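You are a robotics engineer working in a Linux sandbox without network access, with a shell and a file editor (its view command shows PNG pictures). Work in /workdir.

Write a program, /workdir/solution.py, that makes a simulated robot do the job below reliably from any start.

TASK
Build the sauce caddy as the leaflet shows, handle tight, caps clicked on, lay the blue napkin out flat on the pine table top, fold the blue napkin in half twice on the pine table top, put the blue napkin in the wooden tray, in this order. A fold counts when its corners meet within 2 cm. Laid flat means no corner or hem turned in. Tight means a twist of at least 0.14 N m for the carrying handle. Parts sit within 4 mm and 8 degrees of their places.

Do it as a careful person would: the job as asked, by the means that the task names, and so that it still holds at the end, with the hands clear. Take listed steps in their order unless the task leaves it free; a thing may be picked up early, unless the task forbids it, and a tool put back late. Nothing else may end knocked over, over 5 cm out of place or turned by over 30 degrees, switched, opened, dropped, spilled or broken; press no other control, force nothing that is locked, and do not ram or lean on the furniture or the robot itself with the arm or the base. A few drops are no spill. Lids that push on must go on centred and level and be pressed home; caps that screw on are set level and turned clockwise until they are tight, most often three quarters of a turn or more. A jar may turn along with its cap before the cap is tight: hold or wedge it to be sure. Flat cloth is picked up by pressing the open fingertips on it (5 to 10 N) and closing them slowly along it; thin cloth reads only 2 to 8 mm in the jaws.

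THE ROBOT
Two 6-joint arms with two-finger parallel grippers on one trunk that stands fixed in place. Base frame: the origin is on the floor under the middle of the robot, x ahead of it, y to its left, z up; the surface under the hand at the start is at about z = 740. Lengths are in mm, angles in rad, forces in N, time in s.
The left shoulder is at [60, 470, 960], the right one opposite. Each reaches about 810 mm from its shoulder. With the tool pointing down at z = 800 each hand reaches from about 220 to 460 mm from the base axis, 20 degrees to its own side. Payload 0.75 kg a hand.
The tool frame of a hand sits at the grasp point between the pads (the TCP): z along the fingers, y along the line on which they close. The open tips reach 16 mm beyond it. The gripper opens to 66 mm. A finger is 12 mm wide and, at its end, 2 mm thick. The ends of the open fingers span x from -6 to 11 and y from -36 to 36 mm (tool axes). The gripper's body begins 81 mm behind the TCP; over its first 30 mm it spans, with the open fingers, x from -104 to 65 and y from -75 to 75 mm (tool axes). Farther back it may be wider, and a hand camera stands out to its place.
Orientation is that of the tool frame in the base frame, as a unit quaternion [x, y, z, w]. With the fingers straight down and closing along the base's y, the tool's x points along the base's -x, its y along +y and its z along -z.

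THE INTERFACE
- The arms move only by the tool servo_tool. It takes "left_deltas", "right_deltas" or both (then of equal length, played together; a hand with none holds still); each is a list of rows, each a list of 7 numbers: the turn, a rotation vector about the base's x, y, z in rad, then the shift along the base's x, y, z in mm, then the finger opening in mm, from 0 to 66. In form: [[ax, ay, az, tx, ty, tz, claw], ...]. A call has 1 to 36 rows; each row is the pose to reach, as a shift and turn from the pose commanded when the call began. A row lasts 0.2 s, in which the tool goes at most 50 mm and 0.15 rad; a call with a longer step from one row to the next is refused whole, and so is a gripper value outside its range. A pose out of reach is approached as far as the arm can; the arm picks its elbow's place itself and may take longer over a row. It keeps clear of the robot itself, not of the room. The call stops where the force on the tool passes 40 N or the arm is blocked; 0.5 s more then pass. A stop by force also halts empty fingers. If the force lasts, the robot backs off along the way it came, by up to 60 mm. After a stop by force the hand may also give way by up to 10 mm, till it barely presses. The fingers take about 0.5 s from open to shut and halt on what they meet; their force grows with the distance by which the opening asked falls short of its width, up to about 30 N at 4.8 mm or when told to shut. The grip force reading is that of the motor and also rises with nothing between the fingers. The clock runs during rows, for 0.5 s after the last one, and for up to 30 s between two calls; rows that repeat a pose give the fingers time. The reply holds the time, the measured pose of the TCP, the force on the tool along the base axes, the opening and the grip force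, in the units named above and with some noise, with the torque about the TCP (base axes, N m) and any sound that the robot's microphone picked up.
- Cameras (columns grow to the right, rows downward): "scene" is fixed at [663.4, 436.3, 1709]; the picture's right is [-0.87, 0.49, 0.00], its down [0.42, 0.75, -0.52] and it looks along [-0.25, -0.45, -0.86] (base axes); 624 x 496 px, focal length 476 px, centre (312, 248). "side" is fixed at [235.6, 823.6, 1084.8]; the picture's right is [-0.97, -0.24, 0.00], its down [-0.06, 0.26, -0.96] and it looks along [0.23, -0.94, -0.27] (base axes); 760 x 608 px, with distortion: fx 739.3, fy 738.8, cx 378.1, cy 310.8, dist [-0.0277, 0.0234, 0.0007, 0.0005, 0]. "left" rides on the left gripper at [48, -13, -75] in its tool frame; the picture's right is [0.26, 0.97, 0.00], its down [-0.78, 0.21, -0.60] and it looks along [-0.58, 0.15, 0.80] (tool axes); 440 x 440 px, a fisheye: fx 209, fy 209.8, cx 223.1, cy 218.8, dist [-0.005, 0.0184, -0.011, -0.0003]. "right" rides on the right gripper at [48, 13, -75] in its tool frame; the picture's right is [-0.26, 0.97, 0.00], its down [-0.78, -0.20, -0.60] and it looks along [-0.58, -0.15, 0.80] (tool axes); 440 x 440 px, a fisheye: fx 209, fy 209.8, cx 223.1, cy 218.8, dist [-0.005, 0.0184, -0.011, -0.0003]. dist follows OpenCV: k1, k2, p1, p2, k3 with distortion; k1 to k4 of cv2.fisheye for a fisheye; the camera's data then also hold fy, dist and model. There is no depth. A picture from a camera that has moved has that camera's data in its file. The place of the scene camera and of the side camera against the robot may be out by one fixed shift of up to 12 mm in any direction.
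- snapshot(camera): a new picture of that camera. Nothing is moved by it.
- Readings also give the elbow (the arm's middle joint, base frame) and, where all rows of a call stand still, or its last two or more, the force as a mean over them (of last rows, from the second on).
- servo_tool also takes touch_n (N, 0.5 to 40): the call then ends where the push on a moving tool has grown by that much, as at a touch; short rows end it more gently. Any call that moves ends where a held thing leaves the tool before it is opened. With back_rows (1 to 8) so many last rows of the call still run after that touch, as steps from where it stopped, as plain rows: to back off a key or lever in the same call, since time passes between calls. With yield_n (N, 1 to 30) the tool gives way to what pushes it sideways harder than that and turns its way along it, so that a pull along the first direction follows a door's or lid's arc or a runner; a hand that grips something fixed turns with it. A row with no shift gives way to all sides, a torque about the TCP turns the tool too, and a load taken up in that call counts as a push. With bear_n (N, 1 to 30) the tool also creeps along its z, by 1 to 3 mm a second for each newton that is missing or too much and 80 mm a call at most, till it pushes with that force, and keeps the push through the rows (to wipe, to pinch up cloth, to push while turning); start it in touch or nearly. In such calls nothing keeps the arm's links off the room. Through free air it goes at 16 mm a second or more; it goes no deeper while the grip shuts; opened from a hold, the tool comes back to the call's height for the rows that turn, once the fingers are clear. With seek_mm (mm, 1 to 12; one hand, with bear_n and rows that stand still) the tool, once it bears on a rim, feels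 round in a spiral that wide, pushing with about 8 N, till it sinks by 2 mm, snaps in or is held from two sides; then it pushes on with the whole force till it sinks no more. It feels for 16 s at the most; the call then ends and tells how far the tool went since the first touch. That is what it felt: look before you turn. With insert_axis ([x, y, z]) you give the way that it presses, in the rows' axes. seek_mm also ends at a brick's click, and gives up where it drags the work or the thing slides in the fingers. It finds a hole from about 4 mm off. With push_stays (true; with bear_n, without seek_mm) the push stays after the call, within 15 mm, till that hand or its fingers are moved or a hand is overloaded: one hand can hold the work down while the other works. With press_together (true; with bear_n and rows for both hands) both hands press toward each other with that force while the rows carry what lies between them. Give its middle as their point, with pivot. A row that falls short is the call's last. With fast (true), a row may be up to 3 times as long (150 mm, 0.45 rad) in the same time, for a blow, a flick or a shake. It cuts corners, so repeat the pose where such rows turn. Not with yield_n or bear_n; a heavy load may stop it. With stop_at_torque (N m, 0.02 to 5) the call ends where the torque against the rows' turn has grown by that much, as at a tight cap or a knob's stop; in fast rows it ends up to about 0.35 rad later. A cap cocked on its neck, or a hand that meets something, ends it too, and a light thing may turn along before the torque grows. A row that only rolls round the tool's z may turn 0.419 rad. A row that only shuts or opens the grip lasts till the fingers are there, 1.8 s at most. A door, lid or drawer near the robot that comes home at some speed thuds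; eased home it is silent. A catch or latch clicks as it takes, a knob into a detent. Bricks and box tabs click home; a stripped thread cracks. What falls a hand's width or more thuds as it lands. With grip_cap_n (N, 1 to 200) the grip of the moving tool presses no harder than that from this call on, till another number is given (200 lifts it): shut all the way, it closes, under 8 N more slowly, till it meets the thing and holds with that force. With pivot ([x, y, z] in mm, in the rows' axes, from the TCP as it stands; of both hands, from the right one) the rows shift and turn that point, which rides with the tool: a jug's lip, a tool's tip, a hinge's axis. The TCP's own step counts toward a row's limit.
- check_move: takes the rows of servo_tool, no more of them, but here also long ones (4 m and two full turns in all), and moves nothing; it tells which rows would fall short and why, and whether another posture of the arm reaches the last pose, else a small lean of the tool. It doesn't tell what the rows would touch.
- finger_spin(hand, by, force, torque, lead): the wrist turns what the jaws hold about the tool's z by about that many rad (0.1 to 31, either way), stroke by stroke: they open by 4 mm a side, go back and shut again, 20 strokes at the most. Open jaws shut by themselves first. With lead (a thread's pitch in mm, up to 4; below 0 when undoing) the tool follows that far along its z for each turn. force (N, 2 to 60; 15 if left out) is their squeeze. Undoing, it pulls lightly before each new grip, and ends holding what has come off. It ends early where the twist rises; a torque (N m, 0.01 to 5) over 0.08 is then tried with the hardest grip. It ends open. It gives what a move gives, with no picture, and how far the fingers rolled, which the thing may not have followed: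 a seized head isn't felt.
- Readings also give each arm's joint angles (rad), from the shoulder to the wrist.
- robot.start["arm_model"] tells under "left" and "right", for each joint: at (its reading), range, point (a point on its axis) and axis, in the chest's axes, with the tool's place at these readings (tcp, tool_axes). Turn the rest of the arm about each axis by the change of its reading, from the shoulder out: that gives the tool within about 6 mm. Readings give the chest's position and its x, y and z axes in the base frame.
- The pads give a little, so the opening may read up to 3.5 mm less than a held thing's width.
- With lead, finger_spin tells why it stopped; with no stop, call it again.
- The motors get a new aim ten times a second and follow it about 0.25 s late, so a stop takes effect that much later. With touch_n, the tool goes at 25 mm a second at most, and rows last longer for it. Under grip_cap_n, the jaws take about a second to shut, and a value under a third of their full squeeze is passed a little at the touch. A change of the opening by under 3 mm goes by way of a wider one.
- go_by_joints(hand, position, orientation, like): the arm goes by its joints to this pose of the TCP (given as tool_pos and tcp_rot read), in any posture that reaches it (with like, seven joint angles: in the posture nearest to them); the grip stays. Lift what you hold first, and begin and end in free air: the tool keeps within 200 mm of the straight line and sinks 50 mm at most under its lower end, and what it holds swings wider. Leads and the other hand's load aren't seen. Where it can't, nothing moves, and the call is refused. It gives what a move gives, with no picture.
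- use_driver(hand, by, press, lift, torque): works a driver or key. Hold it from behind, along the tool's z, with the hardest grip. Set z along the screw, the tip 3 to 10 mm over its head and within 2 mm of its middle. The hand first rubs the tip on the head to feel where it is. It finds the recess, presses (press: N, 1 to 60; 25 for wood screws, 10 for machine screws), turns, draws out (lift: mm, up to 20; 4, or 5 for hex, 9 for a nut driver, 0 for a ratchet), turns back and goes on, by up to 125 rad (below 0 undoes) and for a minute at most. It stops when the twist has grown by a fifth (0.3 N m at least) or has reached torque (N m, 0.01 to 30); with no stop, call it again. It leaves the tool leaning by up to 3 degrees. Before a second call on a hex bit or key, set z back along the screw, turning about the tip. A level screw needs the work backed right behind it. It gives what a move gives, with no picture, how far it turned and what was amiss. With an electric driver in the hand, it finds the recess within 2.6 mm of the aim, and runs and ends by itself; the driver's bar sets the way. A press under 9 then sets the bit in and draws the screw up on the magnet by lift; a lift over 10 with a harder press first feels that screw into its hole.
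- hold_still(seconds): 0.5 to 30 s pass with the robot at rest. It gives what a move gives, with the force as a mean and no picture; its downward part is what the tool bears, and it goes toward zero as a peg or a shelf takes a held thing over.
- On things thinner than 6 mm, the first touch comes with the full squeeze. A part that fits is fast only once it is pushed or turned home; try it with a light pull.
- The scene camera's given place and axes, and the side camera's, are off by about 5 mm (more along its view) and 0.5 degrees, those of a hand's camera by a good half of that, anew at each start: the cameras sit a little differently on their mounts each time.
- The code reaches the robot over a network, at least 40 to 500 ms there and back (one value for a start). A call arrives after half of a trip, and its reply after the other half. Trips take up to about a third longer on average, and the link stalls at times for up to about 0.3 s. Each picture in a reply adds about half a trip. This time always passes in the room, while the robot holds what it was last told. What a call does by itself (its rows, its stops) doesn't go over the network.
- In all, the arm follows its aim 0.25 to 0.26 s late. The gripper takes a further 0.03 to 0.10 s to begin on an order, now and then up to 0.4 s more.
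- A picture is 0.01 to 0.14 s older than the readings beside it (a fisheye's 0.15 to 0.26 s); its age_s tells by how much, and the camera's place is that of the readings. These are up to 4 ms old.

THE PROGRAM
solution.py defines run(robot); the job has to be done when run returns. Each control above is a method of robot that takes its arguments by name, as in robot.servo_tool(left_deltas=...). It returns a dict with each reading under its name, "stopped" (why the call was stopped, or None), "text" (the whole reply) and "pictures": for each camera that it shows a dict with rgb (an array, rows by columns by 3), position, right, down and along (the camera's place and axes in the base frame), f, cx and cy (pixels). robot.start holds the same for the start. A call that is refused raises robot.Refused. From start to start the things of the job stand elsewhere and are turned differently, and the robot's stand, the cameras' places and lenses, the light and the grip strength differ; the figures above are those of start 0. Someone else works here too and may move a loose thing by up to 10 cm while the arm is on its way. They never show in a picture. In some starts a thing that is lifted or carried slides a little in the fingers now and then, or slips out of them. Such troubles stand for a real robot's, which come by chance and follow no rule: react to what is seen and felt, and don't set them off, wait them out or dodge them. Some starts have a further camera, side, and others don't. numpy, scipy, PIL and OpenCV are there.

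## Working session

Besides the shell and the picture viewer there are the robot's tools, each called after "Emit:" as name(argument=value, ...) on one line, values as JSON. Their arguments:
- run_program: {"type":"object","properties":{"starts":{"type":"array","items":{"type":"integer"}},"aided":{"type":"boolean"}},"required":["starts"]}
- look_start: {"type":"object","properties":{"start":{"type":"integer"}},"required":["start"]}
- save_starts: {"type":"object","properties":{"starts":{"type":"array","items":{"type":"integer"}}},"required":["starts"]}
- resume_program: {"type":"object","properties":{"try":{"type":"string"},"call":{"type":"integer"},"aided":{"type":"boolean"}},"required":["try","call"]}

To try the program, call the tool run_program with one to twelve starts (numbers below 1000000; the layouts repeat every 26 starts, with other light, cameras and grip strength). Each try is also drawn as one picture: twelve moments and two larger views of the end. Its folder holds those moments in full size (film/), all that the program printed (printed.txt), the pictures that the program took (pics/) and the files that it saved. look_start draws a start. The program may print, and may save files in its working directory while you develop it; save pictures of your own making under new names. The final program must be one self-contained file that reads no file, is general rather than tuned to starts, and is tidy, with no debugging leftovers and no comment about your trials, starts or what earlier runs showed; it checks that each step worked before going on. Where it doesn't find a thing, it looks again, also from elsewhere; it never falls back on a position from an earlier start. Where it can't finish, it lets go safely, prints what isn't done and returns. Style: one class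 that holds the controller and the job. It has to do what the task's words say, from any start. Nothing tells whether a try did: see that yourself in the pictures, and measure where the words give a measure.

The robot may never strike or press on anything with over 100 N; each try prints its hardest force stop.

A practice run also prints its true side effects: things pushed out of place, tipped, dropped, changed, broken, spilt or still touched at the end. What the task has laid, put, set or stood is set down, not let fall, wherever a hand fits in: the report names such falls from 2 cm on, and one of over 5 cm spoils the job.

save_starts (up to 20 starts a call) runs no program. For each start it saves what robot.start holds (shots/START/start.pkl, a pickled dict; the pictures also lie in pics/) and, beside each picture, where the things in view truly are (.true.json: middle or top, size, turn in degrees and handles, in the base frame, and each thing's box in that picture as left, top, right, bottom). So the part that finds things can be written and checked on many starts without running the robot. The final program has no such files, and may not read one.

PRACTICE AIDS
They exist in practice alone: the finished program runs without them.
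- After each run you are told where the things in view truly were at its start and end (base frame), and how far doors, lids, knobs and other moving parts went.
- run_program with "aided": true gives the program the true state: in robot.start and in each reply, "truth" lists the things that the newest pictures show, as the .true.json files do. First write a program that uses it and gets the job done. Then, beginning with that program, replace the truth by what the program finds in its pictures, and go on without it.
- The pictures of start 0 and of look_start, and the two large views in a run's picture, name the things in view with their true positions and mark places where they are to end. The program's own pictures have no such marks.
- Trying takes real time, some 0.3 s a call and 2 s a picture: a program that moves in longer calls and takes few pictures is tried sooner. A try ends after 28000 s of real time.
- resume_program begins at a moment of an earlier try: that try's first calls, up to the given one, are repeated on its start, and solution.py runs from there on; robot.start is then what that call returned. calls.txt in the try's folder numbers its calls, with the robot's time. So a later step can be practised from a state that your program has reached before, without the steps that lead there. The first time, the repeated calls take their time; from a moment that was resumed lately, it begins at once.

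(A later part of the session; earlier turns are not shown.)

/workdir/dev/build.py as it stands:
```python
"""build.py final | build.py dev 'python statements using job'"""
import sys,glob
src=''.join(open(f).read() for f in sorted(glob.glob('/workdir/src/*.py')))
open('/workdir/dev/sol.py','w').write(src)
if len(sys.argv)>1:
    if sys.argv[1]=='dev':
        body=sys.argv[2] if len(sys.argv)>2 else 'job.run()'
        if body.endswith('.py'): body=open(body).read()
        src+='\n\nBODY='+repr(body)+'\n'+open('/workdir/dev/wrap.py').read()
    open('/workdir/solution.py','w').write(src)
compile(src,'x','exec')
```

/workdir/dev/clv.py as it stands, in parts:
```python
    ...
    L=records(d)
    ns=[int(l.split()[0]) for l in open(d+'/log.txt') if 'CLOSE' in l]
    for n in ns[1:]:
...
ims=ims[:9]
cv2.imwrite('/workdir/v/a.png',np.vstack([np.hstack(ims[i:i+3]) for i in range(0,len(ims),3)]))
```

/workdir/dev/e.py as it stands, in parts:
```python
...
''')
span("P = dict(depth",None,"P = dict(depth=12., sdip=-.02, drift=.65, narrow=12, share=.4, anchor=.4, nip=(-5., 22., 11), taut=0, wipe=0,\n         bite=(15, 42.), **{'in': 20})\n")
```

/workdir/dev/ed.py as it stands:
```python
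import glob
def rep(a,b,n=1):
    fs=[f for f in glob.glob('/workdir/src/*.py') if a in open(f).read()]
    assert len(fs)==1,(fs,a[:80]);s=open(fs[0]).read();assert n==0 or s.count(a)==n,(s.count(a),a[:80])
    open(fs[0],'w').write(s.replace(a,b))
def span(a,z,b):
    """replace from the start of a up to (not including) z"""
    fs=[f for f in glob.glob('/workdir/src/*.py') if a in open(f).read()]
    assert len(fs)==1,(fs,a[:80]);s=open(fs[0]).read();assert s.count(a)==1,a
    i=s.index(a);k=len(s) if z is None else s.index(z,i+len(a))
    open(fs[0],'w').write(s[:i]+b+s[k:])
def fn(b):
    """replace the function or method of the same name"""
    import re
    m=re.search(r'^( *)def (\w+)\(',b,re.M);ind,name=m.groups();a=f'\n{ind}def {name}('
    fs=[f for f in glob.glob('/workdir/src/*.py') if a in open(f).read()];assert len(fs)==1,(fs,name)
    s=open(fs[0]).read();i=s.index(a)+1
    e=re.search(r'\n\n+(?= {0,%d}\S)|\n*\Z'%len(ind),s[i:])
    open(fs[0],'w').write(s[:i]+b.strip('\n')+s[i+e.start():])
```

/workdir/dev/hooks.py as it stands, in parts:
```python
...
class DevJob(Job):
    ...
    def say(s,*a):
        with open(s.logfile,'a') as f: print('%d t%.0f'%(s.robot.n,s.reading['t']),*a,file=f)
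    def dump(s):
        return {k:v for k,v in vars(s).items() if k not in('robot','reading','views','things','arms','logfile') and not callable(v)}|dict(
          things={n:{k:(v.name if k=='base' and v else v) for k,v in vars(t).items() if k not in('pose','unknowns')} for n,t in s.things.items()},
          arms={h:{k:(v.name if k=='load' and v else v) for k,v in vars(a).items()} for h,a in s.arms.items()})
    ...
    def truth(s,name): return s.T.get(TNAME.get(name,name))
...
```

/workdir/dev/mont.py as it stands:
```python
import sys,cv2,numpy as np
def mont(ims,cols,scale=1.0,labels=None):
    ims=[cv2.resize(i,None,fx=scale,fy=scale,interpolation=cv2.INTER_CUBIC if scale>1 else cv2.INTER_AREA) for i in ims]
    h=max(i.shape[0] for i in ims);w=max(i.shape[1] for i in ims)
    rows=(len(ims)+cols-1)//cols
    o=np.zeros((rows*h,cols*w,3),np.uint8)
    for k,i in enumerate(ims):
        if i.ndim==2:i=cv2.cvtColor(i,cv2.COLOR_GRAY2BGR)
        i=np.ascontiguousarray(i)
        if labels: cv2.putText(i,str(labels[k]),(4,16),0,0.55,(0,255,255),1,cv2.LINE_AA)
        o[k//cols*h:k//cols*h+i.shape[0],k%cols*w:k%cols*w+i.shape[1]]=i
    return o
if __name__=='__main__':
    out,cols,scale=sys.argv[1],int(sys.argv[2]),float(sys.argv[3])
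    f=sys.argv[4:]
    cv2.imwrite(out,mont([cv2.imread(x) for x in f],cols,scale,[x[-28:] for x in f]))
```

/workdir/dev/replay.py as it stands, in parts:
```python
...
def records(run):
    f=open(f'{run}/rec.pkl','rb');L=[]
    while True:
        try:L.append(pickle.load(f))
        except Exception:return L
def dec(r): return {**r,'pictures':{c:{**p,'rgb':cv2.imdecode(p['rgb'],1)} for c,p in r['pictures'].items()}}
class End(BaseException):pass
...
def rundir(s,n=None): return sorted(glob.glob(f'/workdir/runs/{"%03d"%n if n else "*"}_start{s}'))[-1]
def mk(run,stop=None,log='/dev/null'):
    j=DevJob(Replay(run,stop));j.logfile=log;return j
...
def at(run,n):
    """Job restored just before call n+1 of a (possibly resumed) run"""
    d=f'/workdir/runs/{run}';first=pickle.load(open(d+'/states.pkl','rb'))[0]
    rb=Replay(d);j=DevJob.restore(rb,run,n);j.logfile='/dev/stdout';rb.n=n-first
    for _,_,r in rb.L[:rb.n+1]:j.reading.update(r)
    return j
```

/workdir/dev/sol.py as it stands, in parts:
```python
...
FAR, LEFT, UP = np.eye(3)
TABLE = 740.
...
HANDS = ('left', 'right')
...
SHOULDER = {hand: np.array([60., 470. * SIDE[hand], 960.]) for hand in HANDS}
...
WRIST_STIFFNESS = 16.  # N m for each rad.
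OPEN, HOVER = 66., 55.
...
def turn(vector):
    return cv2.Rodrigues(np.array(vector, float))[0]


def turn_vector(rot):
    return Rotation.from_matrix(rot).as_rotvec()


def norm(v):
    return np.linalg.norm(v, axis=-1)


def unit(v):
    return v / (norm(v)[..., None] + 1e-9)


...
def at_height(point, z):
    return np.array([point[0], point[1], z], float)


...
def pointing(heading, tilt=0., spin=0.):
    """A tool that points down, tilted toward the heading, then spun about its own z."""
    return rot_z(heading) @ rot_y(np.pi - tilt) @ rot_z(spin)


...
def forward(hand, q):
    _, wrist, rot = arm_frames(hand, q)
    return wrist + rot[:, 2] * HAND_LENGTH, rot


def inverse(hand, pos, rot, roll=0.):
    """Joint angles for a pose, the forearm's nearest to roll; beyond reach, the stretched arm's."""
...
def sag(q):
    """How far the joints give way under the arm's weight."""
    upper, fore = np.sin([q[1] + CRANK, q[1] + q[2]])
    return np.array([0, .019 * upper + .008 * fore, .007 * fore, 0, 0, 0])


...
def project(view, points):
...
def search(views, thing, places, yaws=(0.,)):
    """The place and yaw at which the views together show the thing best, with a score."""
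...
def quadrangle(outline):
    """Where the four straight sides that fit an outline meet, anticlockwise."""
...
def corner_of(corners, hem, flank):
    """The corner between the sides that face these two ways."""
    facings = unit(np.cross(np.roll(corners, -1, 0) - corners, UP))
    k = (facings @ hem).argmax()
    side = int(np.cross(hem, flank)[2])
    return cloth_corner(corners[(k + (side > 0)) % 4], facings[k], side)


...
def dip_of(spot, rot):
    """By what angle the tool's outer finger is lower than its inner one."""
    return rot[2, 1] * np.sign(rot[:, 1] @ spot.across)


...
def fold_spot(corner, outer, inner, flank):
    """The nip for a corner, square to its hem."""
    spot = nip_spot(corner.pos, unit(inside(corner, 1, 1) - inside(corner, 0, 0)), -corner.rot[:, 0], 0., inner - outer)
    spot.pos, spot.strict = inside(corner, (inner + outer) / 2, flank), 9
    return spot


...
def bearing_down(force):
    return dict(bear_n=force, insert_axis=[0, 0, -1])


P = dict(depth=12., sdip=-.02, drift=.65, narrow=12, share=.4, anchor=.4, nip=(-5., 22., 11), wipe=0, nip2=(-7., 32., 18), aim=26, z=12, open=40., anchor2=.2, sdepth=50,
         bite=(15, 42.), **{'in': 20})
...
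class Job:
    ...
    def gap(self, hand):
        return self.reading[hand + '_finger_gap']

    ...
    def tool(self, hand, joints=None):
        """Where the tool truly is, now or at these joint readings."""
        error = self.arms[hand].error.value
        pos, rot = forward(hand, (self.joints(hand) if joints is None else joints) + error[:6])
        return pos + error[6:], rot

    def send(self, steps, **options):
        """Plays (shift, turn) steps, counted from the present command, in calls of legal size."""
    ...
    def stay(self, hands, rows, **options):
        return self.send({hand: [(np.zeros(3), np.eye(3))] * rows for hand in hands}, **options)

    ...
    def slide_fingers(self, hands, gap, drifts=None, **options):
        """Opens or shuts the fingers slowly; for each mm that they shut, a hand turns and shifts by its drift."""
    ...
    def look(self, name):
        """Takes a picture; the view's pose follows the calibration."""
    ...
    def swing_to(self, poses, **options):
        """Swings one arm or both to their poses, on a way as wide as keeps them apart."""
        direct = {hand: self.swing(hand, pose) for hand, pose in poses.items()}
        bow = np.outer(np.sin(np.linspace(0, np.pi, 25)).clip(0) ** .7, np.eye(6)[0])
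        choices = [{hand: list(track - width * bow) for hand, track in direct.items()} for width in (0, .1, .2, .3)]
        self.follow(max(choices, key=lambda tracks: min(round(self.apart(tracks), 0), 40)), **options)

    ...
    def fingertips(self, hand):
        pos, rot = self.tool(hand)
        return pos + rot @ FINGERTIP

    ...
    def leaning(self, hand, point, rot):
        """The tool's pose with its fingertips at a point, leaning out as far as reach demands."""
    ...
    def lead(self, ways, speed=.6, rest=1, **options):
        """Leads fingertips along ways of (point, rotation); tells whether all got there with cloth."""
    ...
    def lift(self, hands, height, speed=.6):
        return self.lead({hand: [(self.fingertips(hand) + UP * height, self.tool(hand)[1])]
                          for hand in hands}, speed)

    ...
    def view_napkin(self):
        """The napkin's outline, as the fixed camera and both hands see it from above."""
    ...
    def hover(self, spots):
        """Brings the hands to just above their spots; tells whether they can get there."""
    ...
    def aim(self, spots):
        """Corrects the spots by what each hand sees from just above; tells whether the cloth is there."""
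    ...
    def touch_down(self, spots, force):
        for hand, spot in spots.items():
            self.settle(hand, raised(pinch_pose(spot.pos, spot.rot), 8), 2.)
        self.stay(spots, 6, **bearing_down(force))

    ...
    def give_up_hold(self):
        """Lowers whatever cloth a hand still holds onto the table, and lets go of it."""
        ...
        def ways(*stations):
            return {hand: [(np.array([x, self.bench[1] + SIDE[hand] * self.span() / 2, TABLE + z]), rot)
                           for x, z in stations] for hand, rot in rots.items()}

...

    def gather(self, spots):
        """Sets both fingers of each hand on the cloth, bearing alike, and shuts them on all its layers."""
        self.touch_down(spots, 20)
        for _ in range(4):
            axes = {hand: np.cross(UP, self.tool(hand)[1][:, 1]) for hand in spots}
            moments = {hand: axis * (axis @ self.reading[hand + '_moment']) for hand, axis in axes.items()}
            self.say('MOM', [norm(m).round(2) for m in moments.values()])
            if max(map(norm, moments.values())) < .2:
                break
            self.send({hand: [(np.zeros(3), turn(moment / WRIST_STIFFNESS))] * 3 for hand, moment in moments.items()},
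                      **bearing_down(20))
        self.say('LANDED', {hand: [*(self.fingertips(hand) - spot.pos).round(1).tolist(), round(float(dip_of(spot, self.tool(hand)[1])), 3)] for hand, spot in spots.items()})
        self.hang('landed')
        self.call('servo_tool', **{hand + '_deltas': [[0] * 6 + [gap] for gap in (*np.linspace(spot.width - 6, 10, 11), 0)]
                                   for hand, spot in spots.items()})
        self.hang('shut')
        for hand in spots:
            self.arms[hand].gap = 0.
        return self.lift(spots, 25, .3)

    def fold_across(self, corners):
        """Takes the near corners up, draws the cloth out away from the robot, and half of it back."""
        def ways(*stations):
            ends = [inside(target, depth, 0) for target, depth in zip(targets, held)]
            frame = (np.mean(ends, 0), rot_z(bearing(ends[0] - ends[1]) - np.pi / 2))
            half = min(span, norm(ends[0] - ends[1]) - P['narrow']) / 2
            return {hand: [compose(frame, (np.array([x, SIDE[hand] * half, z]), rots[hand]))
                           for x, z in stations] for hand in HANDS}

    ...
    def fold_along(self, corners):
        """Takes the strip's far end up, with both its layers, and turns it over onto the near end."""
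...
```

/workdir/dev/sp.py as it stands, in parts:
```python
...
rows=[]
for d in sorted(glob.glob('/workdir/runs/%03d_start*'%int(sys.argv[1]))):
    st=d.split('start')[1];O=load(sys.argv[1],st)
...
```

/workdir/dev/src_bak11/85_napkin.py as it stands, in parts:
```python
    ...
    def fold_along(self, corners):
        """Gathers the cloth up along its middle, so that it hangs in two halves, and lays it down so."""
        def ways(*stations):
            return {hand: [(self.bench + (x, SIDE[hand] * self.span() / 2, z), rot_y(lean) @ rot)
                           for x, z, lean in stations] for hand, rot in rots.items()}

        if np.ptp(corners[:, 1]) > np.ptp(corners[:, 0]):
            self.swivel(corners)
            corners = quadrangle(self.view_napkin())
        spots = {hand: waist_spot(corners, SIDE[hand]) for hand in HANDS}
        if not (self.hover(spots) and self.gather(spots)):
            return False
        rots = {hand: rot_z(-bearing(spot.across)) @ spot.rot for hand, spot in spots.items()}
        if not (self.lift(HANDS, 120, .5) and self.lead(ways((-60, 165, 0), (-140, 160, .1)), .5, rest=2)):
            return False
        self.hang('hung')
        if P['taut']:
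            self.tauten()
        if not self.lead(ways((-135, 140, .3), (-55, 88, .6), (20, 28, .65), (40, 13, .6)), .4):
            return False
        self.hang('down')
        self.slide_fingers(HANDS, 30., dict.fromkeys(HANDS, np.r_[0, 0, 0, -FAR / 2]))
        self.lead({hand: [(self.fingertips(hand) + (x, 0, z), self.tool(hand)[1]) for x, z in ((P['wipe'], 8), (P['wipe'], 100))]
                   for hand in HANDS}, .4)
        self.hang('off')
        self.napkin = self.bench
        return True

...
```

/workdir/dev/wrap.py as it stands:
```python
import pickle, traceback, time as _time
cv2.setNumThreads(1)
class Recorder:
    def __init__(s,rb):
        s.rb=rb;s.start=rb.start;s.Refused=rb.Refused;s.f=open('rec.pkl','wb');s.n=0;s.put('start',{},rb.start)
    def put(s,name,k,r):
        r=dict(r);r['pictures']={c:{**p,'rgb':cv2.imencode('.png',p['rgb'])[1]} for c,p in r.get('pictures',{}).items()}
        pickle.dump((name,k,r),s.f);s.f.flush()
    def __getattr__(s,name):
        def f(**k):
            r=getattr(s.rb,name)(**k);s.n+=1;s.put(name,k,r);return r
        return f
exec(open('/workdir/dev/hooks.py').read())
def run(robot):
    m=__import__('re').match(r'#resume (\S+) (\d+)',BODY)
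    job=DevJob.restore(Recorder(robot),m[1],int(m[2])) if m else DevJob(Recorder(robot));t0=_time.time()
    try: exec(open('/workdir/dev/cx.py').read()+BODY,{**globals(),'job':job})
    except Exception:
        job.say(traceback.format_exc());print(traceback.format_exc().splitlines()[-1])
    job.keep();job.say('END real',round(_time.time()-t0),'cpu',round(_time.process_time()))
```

```bash
cd /workdir/dev; cat > x4.py <<'E'
def watch(job,k,back=70):
    R=pointing(1.57,.95);job.arms['right'].gap=OPEN
    job.swing_to({'right':job.leaning('right',k+UP*120-LEFT*back,R)})
    job.lead({'right':[(at_height(k,TABLE+20)-LEFT*back,R)]},rest=2)
def pic(job,tag):
    job.look('right');t=job.truth('blue napkin')
    job.say('PIC',tag,np.array(t['own_corners']).astype(int).tolist(),job.fingertips('left').round(1).tolist(),'g',job.gap('left'),'F',job.reading['left_ft_force'],'dip',job.tool('left')[1][2,1].round(3))
E
cat > t.py <<'E'
#resume 080_start242 213
exec(open('/workdir/dev/x4.py').read())
c=np.array([[272,-89,742],[562,-104,742],[574,35,742],[276,45,742.]])
K=corner_of(c,-FAR,-LEFT);spots={'left':fold_spot(K,-7.,32.,16)};s=spots['left']
job.hover(spots);job.aim(spots);watch(job,K.pos+FAR*12,25)
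job.touch_down(spots,8)
for _ in range(2):
    y=job.tool('left')[1][:,1];job.send({'left':[(np.zeros(3),turn(np.cross(UP,y)*(y[2]-s.rot[2,1])))]*3},**bearing_down(8))
pic(job,'landed')
for g in(30,22,14,7,0):
    job.slide_fingers(spots,float(g),{'left':np.r_[np.cross(s.across,UP)*.006,s.anchor/2]},**bearing_down(8));pic(job,'g%d'%g)
job.lift(spots,15,.3);pic(job,'up15')
job.lift(spots,30,.3);pic(job,'up45')
p,R=job.fingertips('left'),job.tool('left')[1]
job.lead({'left':[(at_height(p,TABLE+8),R)]},.3);pic(job,'down')
job.slide_fingers(spots,40.);pic(job,'open')
job.lift(spots,40,.3);pic(job,'off')
E
cat > pc.py <<'E'
from replay import *
import re
ims=[];W,H=int(os.environ.get('W',450)),int(os.environ.get('H',300));MM=float(os.environ.get('MM',110))
for d in sorted(glob.glob('/workdir/runs/%03d_start*'%int(sys.argv[1]))):
    for l in open(d+'/log.txt'):
        if m:=re.search(r'^(\d+) .*PIC (\w+) (\[\[.*?\]\]) (\[.*?\])',l):
            print(l.strip().replace(', ',','))
            n=int(m[1]);j=at(d.split('/')[-1],n-1);j.logfile='/dev/null';v=j.look('right');C=np.array(eval(m[3]),float)
            rgb=list(j.reading['pictures'].values())[0]['rgb'];c=at_height(np.array(eval(m[4]))-LEFT*12,TABLE+15)
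            z=unit(c-v.pos);x=unit(np.cross(z,UP));y=np.cross(z,x);u,w=np.meshgrid(np.arange(W)-W/2,np.arange(H)-H/2)
            px=project(v,c+(u[...,None]*x+w[...,None]*y)*MM/W).astype(np.float32)
            im=cv2.remap(rgb[...,::-1].copy(),px[...,0],px[...,1],cv2.INTER_CUBIC);im=(255*(im/255)**.6).astype(np.uint8)
            for p in C:
                q=p-v.pos;q=q*norm(c-v.pos)/(q@z);cv2.circle(im,(int(W/2+q@x*W/MM),int(H/2+q@y*W/MM)),2,(0,0,255),-1)
            cv2.putText(im,m[2],(5,20),0,.6,(0,0,255));ims.append(im)
ims+=[0*ims[0]]*(-len(ims)%4)
cv2.imwrite('/workdir/v/a.png',np.vstack([np.hstack(ims[i:i+4]) for i in range(0,len(ims),4)]))
E
python3 build.py dev t.py
```

```text
(no output)
```

Emit:
resume_program(try="080_start242", call=213, aided=true)

```text
start 242: the program ran to its end; ended at 587 s after 34 calls; force stops 0; side effects: none; picture: runs/082_start242/film.png
truly, at the start (base frame, mm): sauce caddy middle [387.0, 189.0, 760.0], turned 14.0 degrees; red squeeze bottle middle [521.0, 262.0, 787.0], turned -5.0 degrees; yellow squeeze bottle middle [565.0, 385.0, 787.0], turned -21.0 degrees; green squeeze bottle middle [473.0, 333.0, 787.0], turned -176.0 degrees; salt shaker middle [587.0, -340.0, 778.0], turned 22.0 degrees; carrying handle middle [523.0, -261.0, 811.0], turned -173.0 degrees; red nozzle cap middle [544.0, 456.0, 756.0], turned 23.0 degrees; yellow nozzle cap middle [427.0, 426.0, 756.0], turned -20.0 degrees; green nozzle cap middle [573.0, -16.0, 756.0], turned -116.0 degrees; blue napkin middle [447.0, -52.0, 761.0], its own corners [[450.0, -18.0, 741.0], [419.0, -131.0, 742.0], [411.0, -1.0, 741.0], [507.0, 41.0, 740.0]], 19% lying open; pine table top top [590.0, 0.0, 740.0], turned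 90.0 degrees; tray top [377.0, -354.0, 745.0], turned -91.0 degrees; wooden tray middle [377.0, -354.0, 751.0], turned -91.0 degrees
truly, at the end (base frame, mm): sauce caddy middle [364.0, 274.0, 760.0], turned 13.0 degrees; red squeeze bottle middle [521.0, 262.0, 787.0], turned -5.0 degrees; yellow squeeze bottle middle [565.0, 385.0, 787.0], turned -21.0 degrees; green squeeze bottle middle [473.0, 333.0, 787.0], turned -176.0 degrees; salt shaker middle [587.0, -340.0, 778.0], turned 22.0 degrees; carrying handle middle [434.0, -613.0, 811.0], turned 142.0 degrees; red nozzle cap middle [544.0, 456.0, 756.0], turned 23.0 degrees; yellow nozzle cap middle [427.0, 426.0, 756.0], turned -20.0 degrees; green nozzle cap middle [621.0, 36.0, 756.0], turned -101.0 degrees; blue napkin middle [421.0, -25.0, 743.0], its own corners [[557.0, -108.0, 742.0], [557.0, -106.0, 743.0], [297.0, -86.0, 749.0], [290.0, -86.0, 741.0]], 48% lying open; pine table top top [590.0, 0.0, 740.0], turned 90.0 degrees; tray top [377.0, -354.0, 745.0], turned -91.0 degrees; wooden tray middle [377.0, -354.0, 751.0], turned -91.0 degrees
```

```bash
cd /workdir/dev; grep -v PIC ../runs/082_start242/log.txt | cut -c1-200; python3 pc.py 82
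```

```text
213 t522 > hover ({left:rec})
216 t533 = hover True gaps 39.0 65.9
217 t533 AIM left [-0.2 -0.2  0. ] -0.3 dip 0.03 39.0 0.0
219 t542   < servo_tool {} STOP ['stopped in row 4 (right hand): the arm was blocked (hand on the other arm)']
223 t549   settle 4 [ 8.7  4.3 -2. ] [0.  0.2 2.1]
247 t587 END real 121 cpu 1
227 t554 PIC landed [[560,-107,742],[562,-104,742],[271,-90,746],[271,-90,741]] [295.3,-73.3,742.8] g 39.0 F [-5.1,10.1,8.1] dip 0.027
229 t557 PIC g30 [[560,-107,742],[562,-104,742],[283,-90,747],[283,-90,741]] [301.7,-74.2,742.9] g 27.8 F [-2.8,3.2,10.8] dip 0.077
231 t560 PIC g22 [[560,-107,742],[562,-104,742],[283,-88,745],[285,-88,741]] [306.4,-73.6,743.0] g 21.3 F [-3.0,4.4,11.7] dip 0.106
233 t562 PIC g14 [[560,-107,742],[562,-104,742],[287,-84,748],[292,-88,741]] [310.8,-73.5,743.2] g 13.5 F [-1.5,2.1,9.3] dip 0.149
235 t565 PIC g7 [[558,-108,742],[558,-106,742],[297,-85,755],[296,-89,741]] [316.1,-73.1,742.7] g 6.4 F [0.9,-0.5,9.5] dip 0.192
237 t572 PIC g0 [[558,-108,742],[558,-106,742],[302,-88,752],[302,-90,741]] [319.7,-72.9,743.0] g 2.4 F [-1.3,2.4,9.8] dip 0.225
239 t574 PIC up15 [[557,-108,742],[558,-106,742],[300,-81,753],[300,-84,741]] [318.2,-66.5,743.2] g 2.4 F [0.3,-1.1,2.7] dip 0.219
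241 t577 PIC up45 [[557,-108,742],[557,-106,743],[299,-74,773],[293,-84,741]] [317.0,-62.2,763.3] g 2.4 F [0.8,-2.5,-2.7] dip 0.214
243 t579 PIC down [[557,-108,742],[557,-106,743],[299,-77,766],[291,-85,741]] [317.4,-64.8,755.7] g 2.4 F [-0.3,2.8,3.0] dip 0.217
245 t584 PIC open [[557,-108,742],[557,-106,743],[297,-86,749],[290,-86,741]] [318.2,-64.7,755.7] g 40.2 F [0.0,1.3,1.8] dip 0.22
247 t587 PIC off [[557,-108,742],[557,-106,743],[297,-86,749],[290,-86,741]] [317.4,-61.7,787.3] g 40.2 F [0.6,-0.6,-2.4] dip 0.215
```

View /workdir/v/a.png

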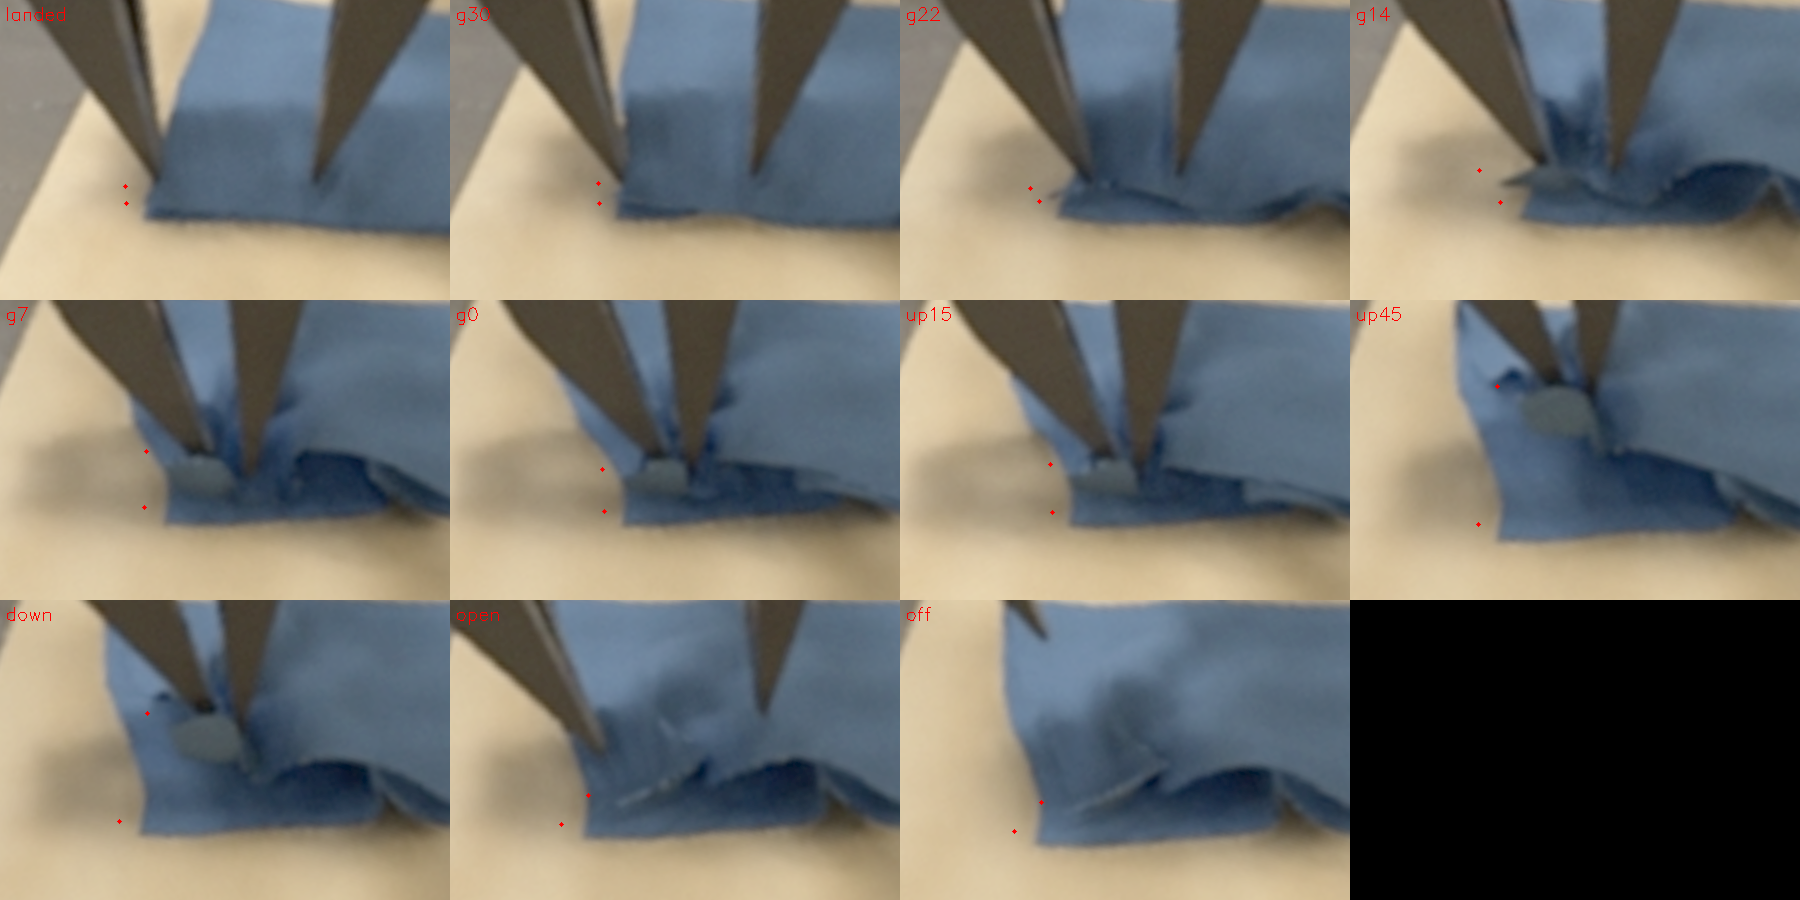

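```bash
cd /workdir/dev; cp -r ../src src_bak12; cp src_bak11/*.py ../src/; python3 - <<'E'
from ed import *
fn('''
    def gather(self, spots):
        """Rucks all layers of the cloth up between the fingers, stroke by stroke, and shuts them on the ruck."""
        for gap in P['rucks']:
            self.touch_down(spots, P['force'])
            for _ in range(4):
                axes = {hand: np.cross(UP, self.tool(hand)[1][:, 1]) for hand in spots}
                moments = {hand: axis * (axis @ self.reading[hand + '_moment']) for hand, axis in axes.items()}
                self.say('MOM', [norm(m).round(2) for m in moments.values()])
                if max(map(norm, moments.values())) < .2:
                    break
                self.send({hand: [(np.zeros(3), turn(moment / WRIST_STIFFNESS))] * 3 for hand, moment in moments.items()},
                          **bearing_down(P['force']))
            self.say('LANDED', {hand: [*(self.fingertips(hand) - spot.pos).round(1).tolist(), round(float(dip_of(spot, self.tool(hand)[1])), 3)] for hand, spot in spots.items()})
            self.hang('landed')
            for hand, spot in spots.items():
                spot.rot = turn(np.cross(spot.across, UP) * (dip_of(spot, self.tool(hand)[1]) - dip_of(spot, spot.rot))) @ spot.rot
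            self.slide_fingers(spots, gap)
            self.hang('shut')
            if gap:
                self.lift(spots, 30, .4)
                for hand, spot in spots.items():
                    self.arms[hand].gap = spot.width
                self.stay(spots, 3)
                self.hang('open')
        return self.lift(spots, 25, .3)
''')
rep("taut=0, wipe=0,","taut=0, wipe=30, rucks=(24., 0.), force=20,")
rep('''ways((-60, 165, 0), (-140, 160, .1))''','''ways((-60, 145, 0), (-130, 140, .1))''')
rep('''ways((-135, 140, .3), (-55, 88, .6), (20, 28, .65), (40, 13, .6))''','''ways((-125, 120, .3), (-60, 75, .6), (5, 26, .65), (22, 13, .6))''')
E
cat > t.py <<'E'
#resume 080_start242 213
c=quadrangle(job.view_napkin())
job.say('STEP fold_along');r=job.fold_along(c);job.give_up_hold();job.view_napkin()
E
python3 build.py dev t.py
```

```text
(no output)
```

Emit:
resume_program(try="080_start242", call=213, aided=true)

```text
start 242: the program ran to its end; ended at 612 s after 46 calls; force stops 0; side effects: none; picture: runs/083_start242/film.png
truly, at the start (base frame, mm): sauce caddy middle [387.0, 189.0, 760.0], turned 14.0 degrees; red squeeze bottle middle [521.0, 262.0, 787.0], turned -5.0 degrees; yellow squeeze bottle middle [565.0, 385.0, 787.0], turned -21.0 degrees; green squeeze bottle middle [473.0, 333.0, 787.0], turned -176.0 degrees; salt shaker middle [587.0, -340.0, 778.0], turned 22.0 degrees; carrying handle middle [523.0, -261.0, 811.0], turned -173.0 degrees; red nozzle cap middle [544.0, 456.0, 756.0], turned 23.0 degrees; yellow nozzle cap middle [427.0, 426.0, 756.0], turned -20.0 degrees; green nozzle cap middle [573.0, -16.0, 756.0], turned -116.0 degrees; blue napkin middle [447.0, -52.0, 761.0], its own corners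 [[450.0, -18.0, 741.0], [419.0, -131.0, 742.0], [411.0, -1.0, 741.0], [507.0, 41.0, 740.0]], 19% lying open; pine table top top [590.0, 0.0, 740.0], turned 90.0 degrees; tray top [377.0, -354.0, 745.0], turned -91.0 degrees; wooden tray middle [377.0, -354.0, 751.0], turned -91.0 degrees
truly, at the end (base frame, mm): sauce caddy middle [364.0, 274.0, 760.0], turned 13.0 degrees; red squeeze bottle middle [521.0, 262.0, 787.0], turned -5.0 degrees; yellow squeeze bottle middle [565.0, 385.0, 787.0], turned -21.0 degrees; green squeeze bottle middle [473.0, 333.0, 787.0], turned -176.0 degrees; salt shaker middle [587.0, -340.0, 778.0], turned 22.0 degrees; carrying handle middle [434.0, -613.0, 811.0], turned 142.0 degrees; red nozzle cap middle [544.0, 456.0, 756.0], turned 23.0 degrees; yellow nozzle cap middle [427.0, 426.0, 756.0], turned -20.0 degrees; green nozzle cap middle [621.0, 36.0, 756.0], turned -101.0 degrees; blue napkin middle [412.0, -13.0, 748.0], its own corners [[325.0, -72.0, 741.0], [337.0, -75.0, 745.0], [366.0, -81.0, 747.0], [339.0, -38.0, 743.0]], 23% lying open; pine table top top [590.0, 0.0, 740.0], turned 90.0 degrees; tray top [377.0, -354.0, 745.0], turned -91.0 degrees; wooden tray middle [377.0, -354.0, 751.0], turned -91.0 degrees; leaflet middle [765.0, 45.0, 873.0], turned -82.0 degrees
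```

```bash
cd /workdir/dev; ./ff 83
```

```text
217 t524 NAP view [[560,-107,742],[562,-104,742],[272,-89,747],[271,-89,741]] open 50 755.0 [('10',4),('32',6)]
217 t524 STEP fold_along
226 t544 LANDED {'left': [12.9,-12.5,4.0,0.006],'right': [10.3,11.3,6.2,0.01]}
227 t544 HANG landed [[563,-108,742],[566,-105,742],[287,-87,746],[286,-87,741]] [('10',4),('32',5)] tips [434. 13. 744.] [426. -64. 746.] span 77.0 Fy 0.1 -3.1 g 62.0 61.8
228 t554 < servo_tool {} STOP ['stopped in row 12 (right hand): the held thing left the tool']
230 t557 HANG shut [[555,-101,742],[548,-100,743],[307,-89,747],[301,-86,741]] [('10',7),('32',9)] tips [431. 9. 745.] [428. -62. 747.] span 70.8 Fy 0.0 0.4 g 23.9 24.4
233 t561 HANG open [[556,-101,742],[550,-99,743],[304,-89,747],[299,-86,741]] [('10',6),('32',8)] tips [428. 12. 773.] [426. -62. 778.] span 74.2 Fy -3.3 1.2 g 63.9 64.4
242 t577 LANDED {'left': [11.4,-13.2,3.9,0.001],'right': [9.1,7.3,6.3,0.009]}
243 t577 HANG landed [[561,-102,742],[556,-99,742],[314,-85,748],[308,-83,741]] [('10',6),('32',9)] tips [432. 12. 744.] [425. -68. 746.] span 80.2 Fy 1.1 -3.4 g 64.2 63.7
244 t582 < servo_tool {} STOP ['stopped in row 17 (right hand): the held thing left the tool']
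246 t584 HANG shut [[539,-97,741],[537,-93,742],[355,-104,747],[347,-100,741]] [('10',5),('32',11)] tips [428. 8. 745.] [427. -67. 747.] span 74.7 Fy -0.4 0.7 g 4.1 3.3
250 t593 HANG hung [[286,-77,762],[293,-66,768],[266,-76,812],[252,-26,789]] [('10',14),('20',54),('21',53),('30',67),('31',61),('32',57)] tips [292. 16. 881.] [293. -58. 884.] span 74.7 Fy -3.4 2.8 g
252 t599 HANG down [[327,-73,741],[339,-75,745],[368,-79,747],[341,-40,743]] [('10',13),('20',42),('21',29),('30',36),('31',35),('32',48)] tips [442. 18. 759.] [440. -56. 756.] span 73.6 Fy 3.4 -1.6 g
255 t606 HANG off [[325,-72,741],[337,-75,745],[366,-81,747],[339,-38,743]] [('10',13),('20',42),('21',30),('30',37),('31',37),('32',51)] tips [485. 18. 852.] [484. -59. 848.] span 76.8 Fy -0.5 0.4 g 
259 t610 NAP view [[325,-72,741],[337,-75,745],[366,-81,747],[339,-38,743]] open 23 775.0 [('10',13),('20',42),('21',30),('30',37),('31',37),('32',51)]Traceback (most recent call last):
  File "<stdin>", line 3, in <module>
    return _nx.concatenate(arrs, 1, dtype=dtype, casting=casting)
           ~~~~~~~~~~~~~~~^^^^^^^^^^^^^^^^^^^^^^^^^^^^^^^^^^^^^^^
ValueError: all the input array dimensions except for the concatenation axis must match exactly, but along dimension 0, the array at index 0 has size 480 and the array at index 1 has size 300
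```

View /workdir/v/a.png

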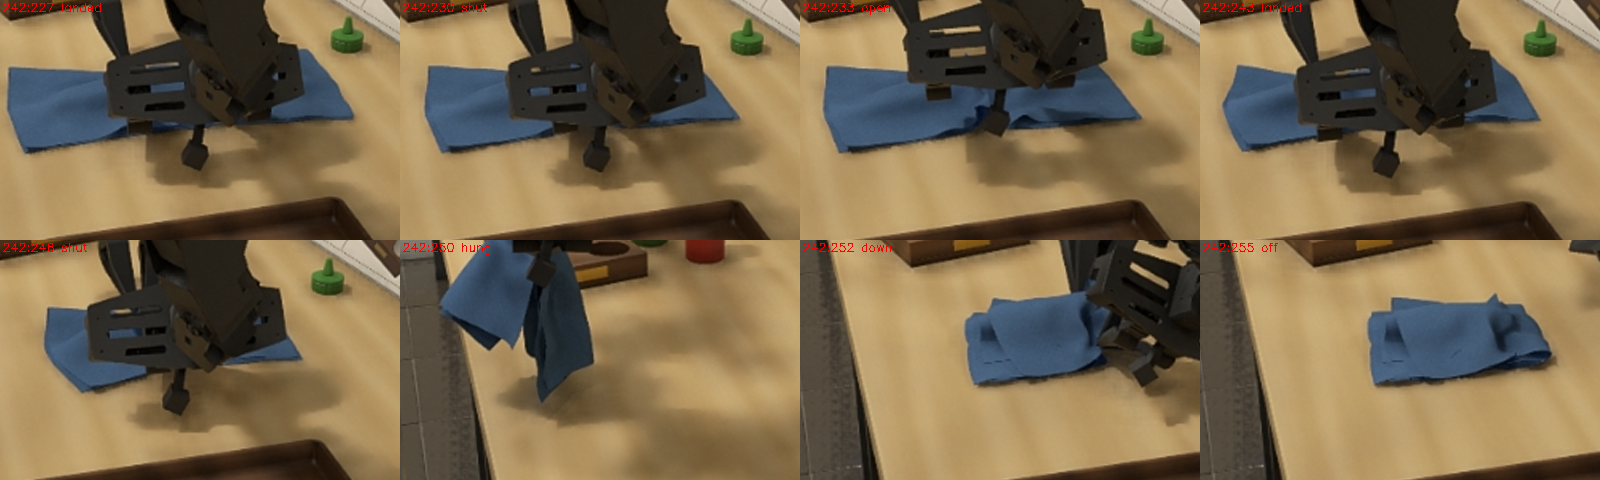

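```bash
cd /workdir/dev; cat > ks.py <<'E'
from replay import *
def jac(h,q):
    p,R=forward(h,q);return np.array([np.r_[(forward(h,q+d)[0]-p)/1000,turn_vector(forward(h,q+d)[1]@R.T)]/1e-4 for d in np.eye(6)*1e-4]).T
def st(r,h):
    p=np.array(r[h+'_tool_pos']);R=Rotation.from_quat(r[h+'_tcp_rot']).as_matrix();q=inverse(h,p,R,r[h+'_joint angles'][4])
    return p,R,q,jac(h,q).T@np.r_[r[h+'_ft_force'],r[h+'_moment']]
for d in sorted(glob.glob('/workdir/runs/080_start*')):
    L=[x for x in records(d) if x[0]!='snapshot'];X=[];Y=[]
    for a,b in zip(L,L[1:]):
        if a[0]!='servo_tool' or b[0]!='servo_tool' or any('deltas' not in k for k in (*a[1],*b[1])) or a[2]['stopped'] or b[2]['stopped'] or 'reach' in a[2]['text']+b[2]['text']:continue
        for h in HANDS:
            if h+'_deltas' not in b[1]:continue
            row=np.array(b[1][h+'_deltas'][-1])
            if not 1<norm(row[3:6])<110 or norm(row[:3])>.15:continue
            p,R,q,t=st(a[2],h);p2,R2,q2,t2=st(b[2],h)
            pc,Rc=forward(h,q-sag(q));qc=inverse(h,pc+row[3:6],turn(row[:3])@Rc,q2[3])
            X.append(t2-t);Y.append(q2-sag(q2)-qc)
    X=np.array(X);Y=np.array(Y)
    print(d[-8:],len(X),((X*X).sum(0)/(X*Y).sum(0)).round(),[round(np.corrcoef(X[:,i],Y[:,i])[0,1],2).item() for i in range(6)])
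L=records('/workdir/runs/083_start242')
for x in L:
    if 'bear_n' in x[1]:print(x[2]['text']);break
E
python3 ks.py
```

```text
start112 92 [ 419.  208.  140.  343. -593.  -45.] [0.26, 0.62, 0.69, 0.1, -0.09, -0.1]
start138 73 [ 310.  216.  157.  381.  867. -109.] [0.38, 0.69, 0.69, 0.11, 0.22, -0.06]
start164 68 [  476.   175.   137.   122. -5487.   -12.] [0.25, 0.54, 0.69, 0.2, 0.04, -0.34]
start190 102 [ 229.  182.  165.  267.  443. -514.] [0.37, 0.45, 0.62, 0.08, 0.3, -0.01]
start216 75 [ 424.  274.  147.   91. -638.  -26.] [0.33, 0.27, 0.62, 0.04, -0.13, -0.05]
start242 65 [  353.   203.   122.   316. -1352.   -11.] [0.32, 0.59, 0.49, 0.07, -0.03, -0.33]
start268 70 [ 506.  141.  129.  147. 1078.   20.] [0.26, 0.58, 0.67, 0.16, 0.19, 0.3]
start294 85 [  670.   208.   147.   186. -2078.   -16.] [0.18, 0.59, 0.68, 0.17, -0.0, -0.29]
_start34 92 [ 223.  201.  127.  174. -453.  106.] [0.44, 0.59, 0.68, 0.2, -0.17, 0.04]
_start60 86 [326. 189. 165. 145. 591. -27.] [0.33, 0.57, 0.54, 0.17, 0.21, -0.14]
0_start8 67 [532. 178. 193.  69. 609. -56.] [0.21, 0.43, 0.47, 0.34, 0.19, -0.08]
_start86 86 [1242.  206.  125.  116. -580.  -55.] [0.1, 0.55, 0.83, 0.3, -0.17, -0.1]
t: 537.5
left_tool_pos: [424.4, 23.2, 756.9]
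left_tcp_rot: [0.704, 0.664, -0.179, 0.179]
left_ft_force: [-3.2, 4.2, 19.3]
left_mean force: [-3.38, 3.75, 11.86]
left_moment: [0.12, 0.61, -0.13]
left_finger_gap: 62.3
left_gripper_force: 0.9
left_joint angles: [0.759, 0.86, 0.0, 1.351, 0.625, 0.672, -1.318]
left_elbow: [251.4, 286.2, 1108.6]
right_tool_pos: [409.9, -72.4, 750.4]
right_tcp_rot: [0.644, -0.633, -0.296, -0.313]
right_ft_force: [-3.5, -4.9, 19.4]
right_mean force: [-2.67, -2.8, 12.07]
right_moment: [0.06, 0.15, 0.05]
right_finger_gap: 62.0
right_gripper_force: 0.3
right_joint angles: [0.609, 0.801, 0.0, 1.752, 1.621, 0.681, -2.386]
right_elbow: [268.8, -321.5, 1125.7]
left joints allow a turn about the tool's z of: [1.571, -4.363]
right joints allow a turn about the tool's z of: [5.411, -0.524]
chest position: [-0.5, 0.1, 959.8]
chest axes: [[1.0, 0.0, 0.0006], [0.0, 1.0, 0.0], [-0.0006, 0.0, 1.0]]
```

```bash
cd /workdir/dev; cat > ks2.py <<'E'
exec(open('ks.py').read().split('for d in sorted')[0])
D=[]
for d in sorted(glob.glob('/workdir/runs/080_start*')):
    L=[x for x in records(d) if x[0]!='snapshot']
    for a,b in zip(L,L[1:]):
        if b[1].get('insert_axis')!=[0,0,-1] or 'bear_n' in a[1] or b[2]['stopped'] or 'reach' in b[2]['text']:continue
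        for h in HANDS:
            if h+'_deltas' not in b[1] or abs(np.array(b[1][h+'_deltas'])[:,:6]).max()>0:continue
            p,R,q,t=st(a[2],h);p2,R2,q2,t2=st(b[2],h)
            D.append((d,h,b[1]['bear_n'],q,q2-q,t2-t,np.linalg.solve(jac(h,q),[0,0,-1e-3,0,0,0]),p2-p,unit(at_height(p-SHOULDER[h],0)),R[:,2],np.array(b[2][h+'_ft_force']),turn_vector(R2@R.T)))
pickle.dump(D,open('ks.pkl','wb'))
from scipy.optimize import least_squares
def fit(D):
    dq,dt,g=[np.array([x[i] for x in D]) for i in(4,5,6)]
    def res(c,full=0):
        e=dq-dt*c;d=(e*g).sum(1)/(g*g).sum(1);r=e-d[:,None]*g
        return (r,d) if full else r.ravel()
    s=least_squares(res,np.array([.005]*3+[.06]*3),loss='soft_l1',f_scale=.002);return s.x,*res(s.x,1)
c,r,dd=fit(D);print(1/c,r.std(0)*1000,len(D))
for d in sorted(set(x[0] for x in D)):print(d[-8:],(1/fit([x for x in D if x[0]==d])[0]).round(1))
for x,d in list(zip(D,dd))[:45]:print(x[1][0],x[2],'tilt %.2f'%(x[9]@x[8]),'out %.1f'%(x[7]@x[8]),'dz %.1f'%x[7][2],'cmd %.1f'%d,'Fout %.1f Fz %.1f'%(x[10]@x[8],x[10][2]),'turn',(x[11]*1000).round())
E
python3 ks2.py
```

```text
[3278.14  406.12  421.15   55.52  345.81   23.07] [1.   6.07 4.19 3.89 5.92 4.21] 261
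start112 [640.3 307.4 766.7  75.1 175.6  13.7]
start138 [2220.4  419.7  458.6   40.8 1210.2   44.3]
start164 [-1041.5   388.3   539.8    47.5   316.7    23.8]
start190 [4494.5  389.7  353.6   36.4  438.6   46.7]
start216 [3468.6  459.9  453.8   45.1  321.1  176.1]
start242 [1457.5  340.8  335.8   58.6  126.6   44.8]
start268 [-26112.8    395.     694.6    164.6    277.5     21. ]
start294 [5138.6  620.9  281.3   43.2 -144.   159. ]
_start34 [-11888.2    373.2    868.6    115.2    219.5     10.1]
_start60 [ 644.2  506.4  291.8   56.6 1477.    25.4]
0_start8 [-11091.5    395.1    502.1    106.6    354.1     17.6]
_start86 [18458.3   603.7   289.8    44.4  2945.     40.8]
l 8 tilt 0.28 out 4.3 dz -6.4 cmd 15.1 Fout -6.6 Fz 8.5 turn [-11. -13.   1.]
l 8 tilt 0.09 out 2.1 dz -6.8 cmd 12.7 Fout -2.7 Fz 12.0 turn [-11.  -6.  -0.]
r 8 tilt 0.11 out 1.9 dz -9.5 cmd 15.1 Fout -3.4 Fz 14.3 turn [ 9. -7. -3.]
l 8 tilt 0.55 out 4.0 dz -6.0 cmd 14.3 Fout -6.5 Fz 8.1 turn [-14.  -7.   5.]
r 8 tilt 0.02 out 1.8 dz -8.7 cmd 13.5 Fout -5.4 Fz 17.6 turn [10. -5.  0.]
l 6 tilt -0.05 out 3.3 dz -7.2 cmd 12.1 Fout -5.2 Fz 10.2 turn [-10.  -6.  -0.]
r 6 tilt -0.04 out 3.0 dz -8.7 cmd 13.1 Fout -4.3 Fz 9.6 turn [10. -6. -3.]
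l 6 tilt 0.29 out 1.9 dz -6.2 cmd 12.4 Fout -5.0 Fz 6.8 turn [ -5. -11.   1.]
r 6 tilt 0.29 out 1.6 dz -6.8 cmd 13.0 Fout -3.7 Fz 8.4 turn [ 5. -9. -2.]
l 8 tilt 0.01 out 1.3 dz -7.0 cmd 12.5 Fout -4.1 Fz 17.0 turn [-6. -6. -0.]
r 8 tilt 0.12 out 1.7 dz -8.3 cmd 14.6 Fout -4.8 Fz 17.3 turn [10. -4.  5.]
r 8 tilt 0.14 out 0.1 dz -6.0 cmd 9.2 Fout -6.0 Fz 12.6 turn [ 4.  3. -2.]
l 6 tilt -0.05 out 2.7 dz -7.6 cmd 12.9 Fout -4.4 Fz 9.7 turn [-13.  -5.  -1.]
r 6 tilt -0.04 out 3.1 dz -9.1 cmd 12.2 Fout -3.8 Fz 11.6 turn [ 6. -5. -9.]
l 6 tilt 0.28 out 2.5 dz -3.3 cmd 8.6 Fout -3.4 Fz 7.1 turn [-7. -5.  1.]
r 6 tilt 0.00 out 1.6 dz -7.6 cmd 14.2 Fout -3.9 Fz 10.7 turn [ 6. -8.  0.]
l 8 tilt 0.24 out 0.9 dz -7.8 cmd 13.1 Fout -6.6 Fz 16.9 turn [-6. -3. -5.]
r 8 tilt 0.01 out 1.7 dz -9.5 cmd 14.2 Fout -2.4 Fz 16.4 turn [10. -7. -2.]
l 6 tilt 0.05 out 2.8 dz -5.4 cmd 10.1 Fout -4.4 Fz 10.2 turn [-8. -5.  6.]
r 6 tilt -0.06 out 3.2 dz -6.1 cmd 11.5 Fout 0.5 Fz 0.5 turn [ 15. -13.  -1.]
l 3 tilt -0.02 out 1.5 dz -2.6 cmd 7.3 Fout -2.9 Fz 7.4 turn [-6. -7. -1.]
r 3 tilt -0.01 out 0.3 dz -7.8 cmd 9.4 Fout -1.2 Fz 5.0 turn [ 2. -2.  0.]
l 20 tilt 0.33 out 7.5 dz -6.0 cmd 23.9 Fout -7.0 Fz 19.6 turn [-34.  -5.  26.]
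r 20 tilt 0.57 out 10.5 dz -5.9 cmd 22.3 Fout -6.2 Fz 19.1 turn [ 37.  -9. -16.]
r 8 tilt 0.02 out 2.0 dz -7.3 cmd 13.2 Fout -4.1 Fz 11.7 turn [10. -8.  3.]
r 6 tilt -0.01 out 1.3 dz -5.3 cmd 8.7 Fout -2.5 Fz 11.6 turn [ 4. -4. -2.]
l 8 tilt 0.28 out 4.8 dz -7.3 cmd 17.9 Fout -6.9 Fz 7.9 turn [-17. -15.   1.]
l 8 tilt 0.02 out 1.7 dz -7.0 cmd 11.5 Fout -2.7 Fz 11.2 turn [-7. -4. -0.]
r 8 tilt -0.01 out 2.0 dz -6.9 cmd 12.6 Fout -3.3 Fz 12.1 turn [10. -8.  4.]
l 8 tilt 0.03 out 4.4 dz -3.7 cmd 12.9 Fout -1.7 Fz 4.6 turn [-22. -15.   2.]
l 8 tilt 0.04 out 2.4 dz -7.4 cmd 16.6 Fout -1.8 Fz 16.7 turn [-12.  -7.   1.]
r 8 tilt 0.17 out 1.8 dz -6.8 cmd 13.5 Fout -6.4 Fz 14.0 turn [ 9. -7. -2.]
l 6 tilt -0.04 out 2.8 dz -7.8 cmd 13.1 Fout -4.6 Fz 11.1 turn [-10.  -6.  -0.]
r 6 tilt -0.04 out 2.7 dz -7.5 cmd 11.3 Fout -4.4 Fz 11.2 turn [ 9. -5. -3.]
l 6 tilt 0.28 out 2.4 dz -5.0 cmd 11.7 Fout -4.0 Fz 8.2 turn [ -7. -10.   1.]
r 6 tilt 0.14 out 2.3 dz -7.1 cmd 13.4 Fout -3.2 Fz 9.1 turn [ 6. -8.  1.]
l 8 tilt 0.13 out 2.6 dz -7.9 cmd 12.8 Fout -3.0 Fz 11.9 turn [-10. -10.   2.]
r 8 tilt 0.12 out 5.3 dz -9.4 cmd 15.3 Fout -4.6 Fz 12.6 turn [ 16. -12.  -3.]
l 6 tilt -0.04 out 3.7 dz -6.4 cmd 14.0 Fout -3.9 Fz 11.4 turn [-13. -10.  -0.]
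r 6 tilt 0.02 out 3.8 dz -7.0 cmd 12.3 Fout -3.6 Fz 8.8 turn [11. -4. -1.]
l 3 tilt -0.01 out 0.8 dz -6.9 cmd 10.3 Fout -2.0 Fz 8.2 turn [-3. -4. -0.]
r 3 tilt -0.01 out 0.3 dz -7.6 cmd 8.4 Fout 0.2 Fz 3.9 turn [2. 0. 0.]
l 20 tilt 0.47 out 10.5 dz -5.6 cmd 23.5 Fout -6.0 Fz 19.8 turn [-36.  -5.  18.]
r 20 tilt 0.33 out 8.9 dz -8.1 cmd 24.2 Fout -6.3 Fz 21.2 turn [ 31. -10. -20.]
r 8 tilt 0.02 out 4.4 dz -7.1 cmd 14.4 Fout -4.6 Fz 10.8 turn [16. -9. -2.]
```

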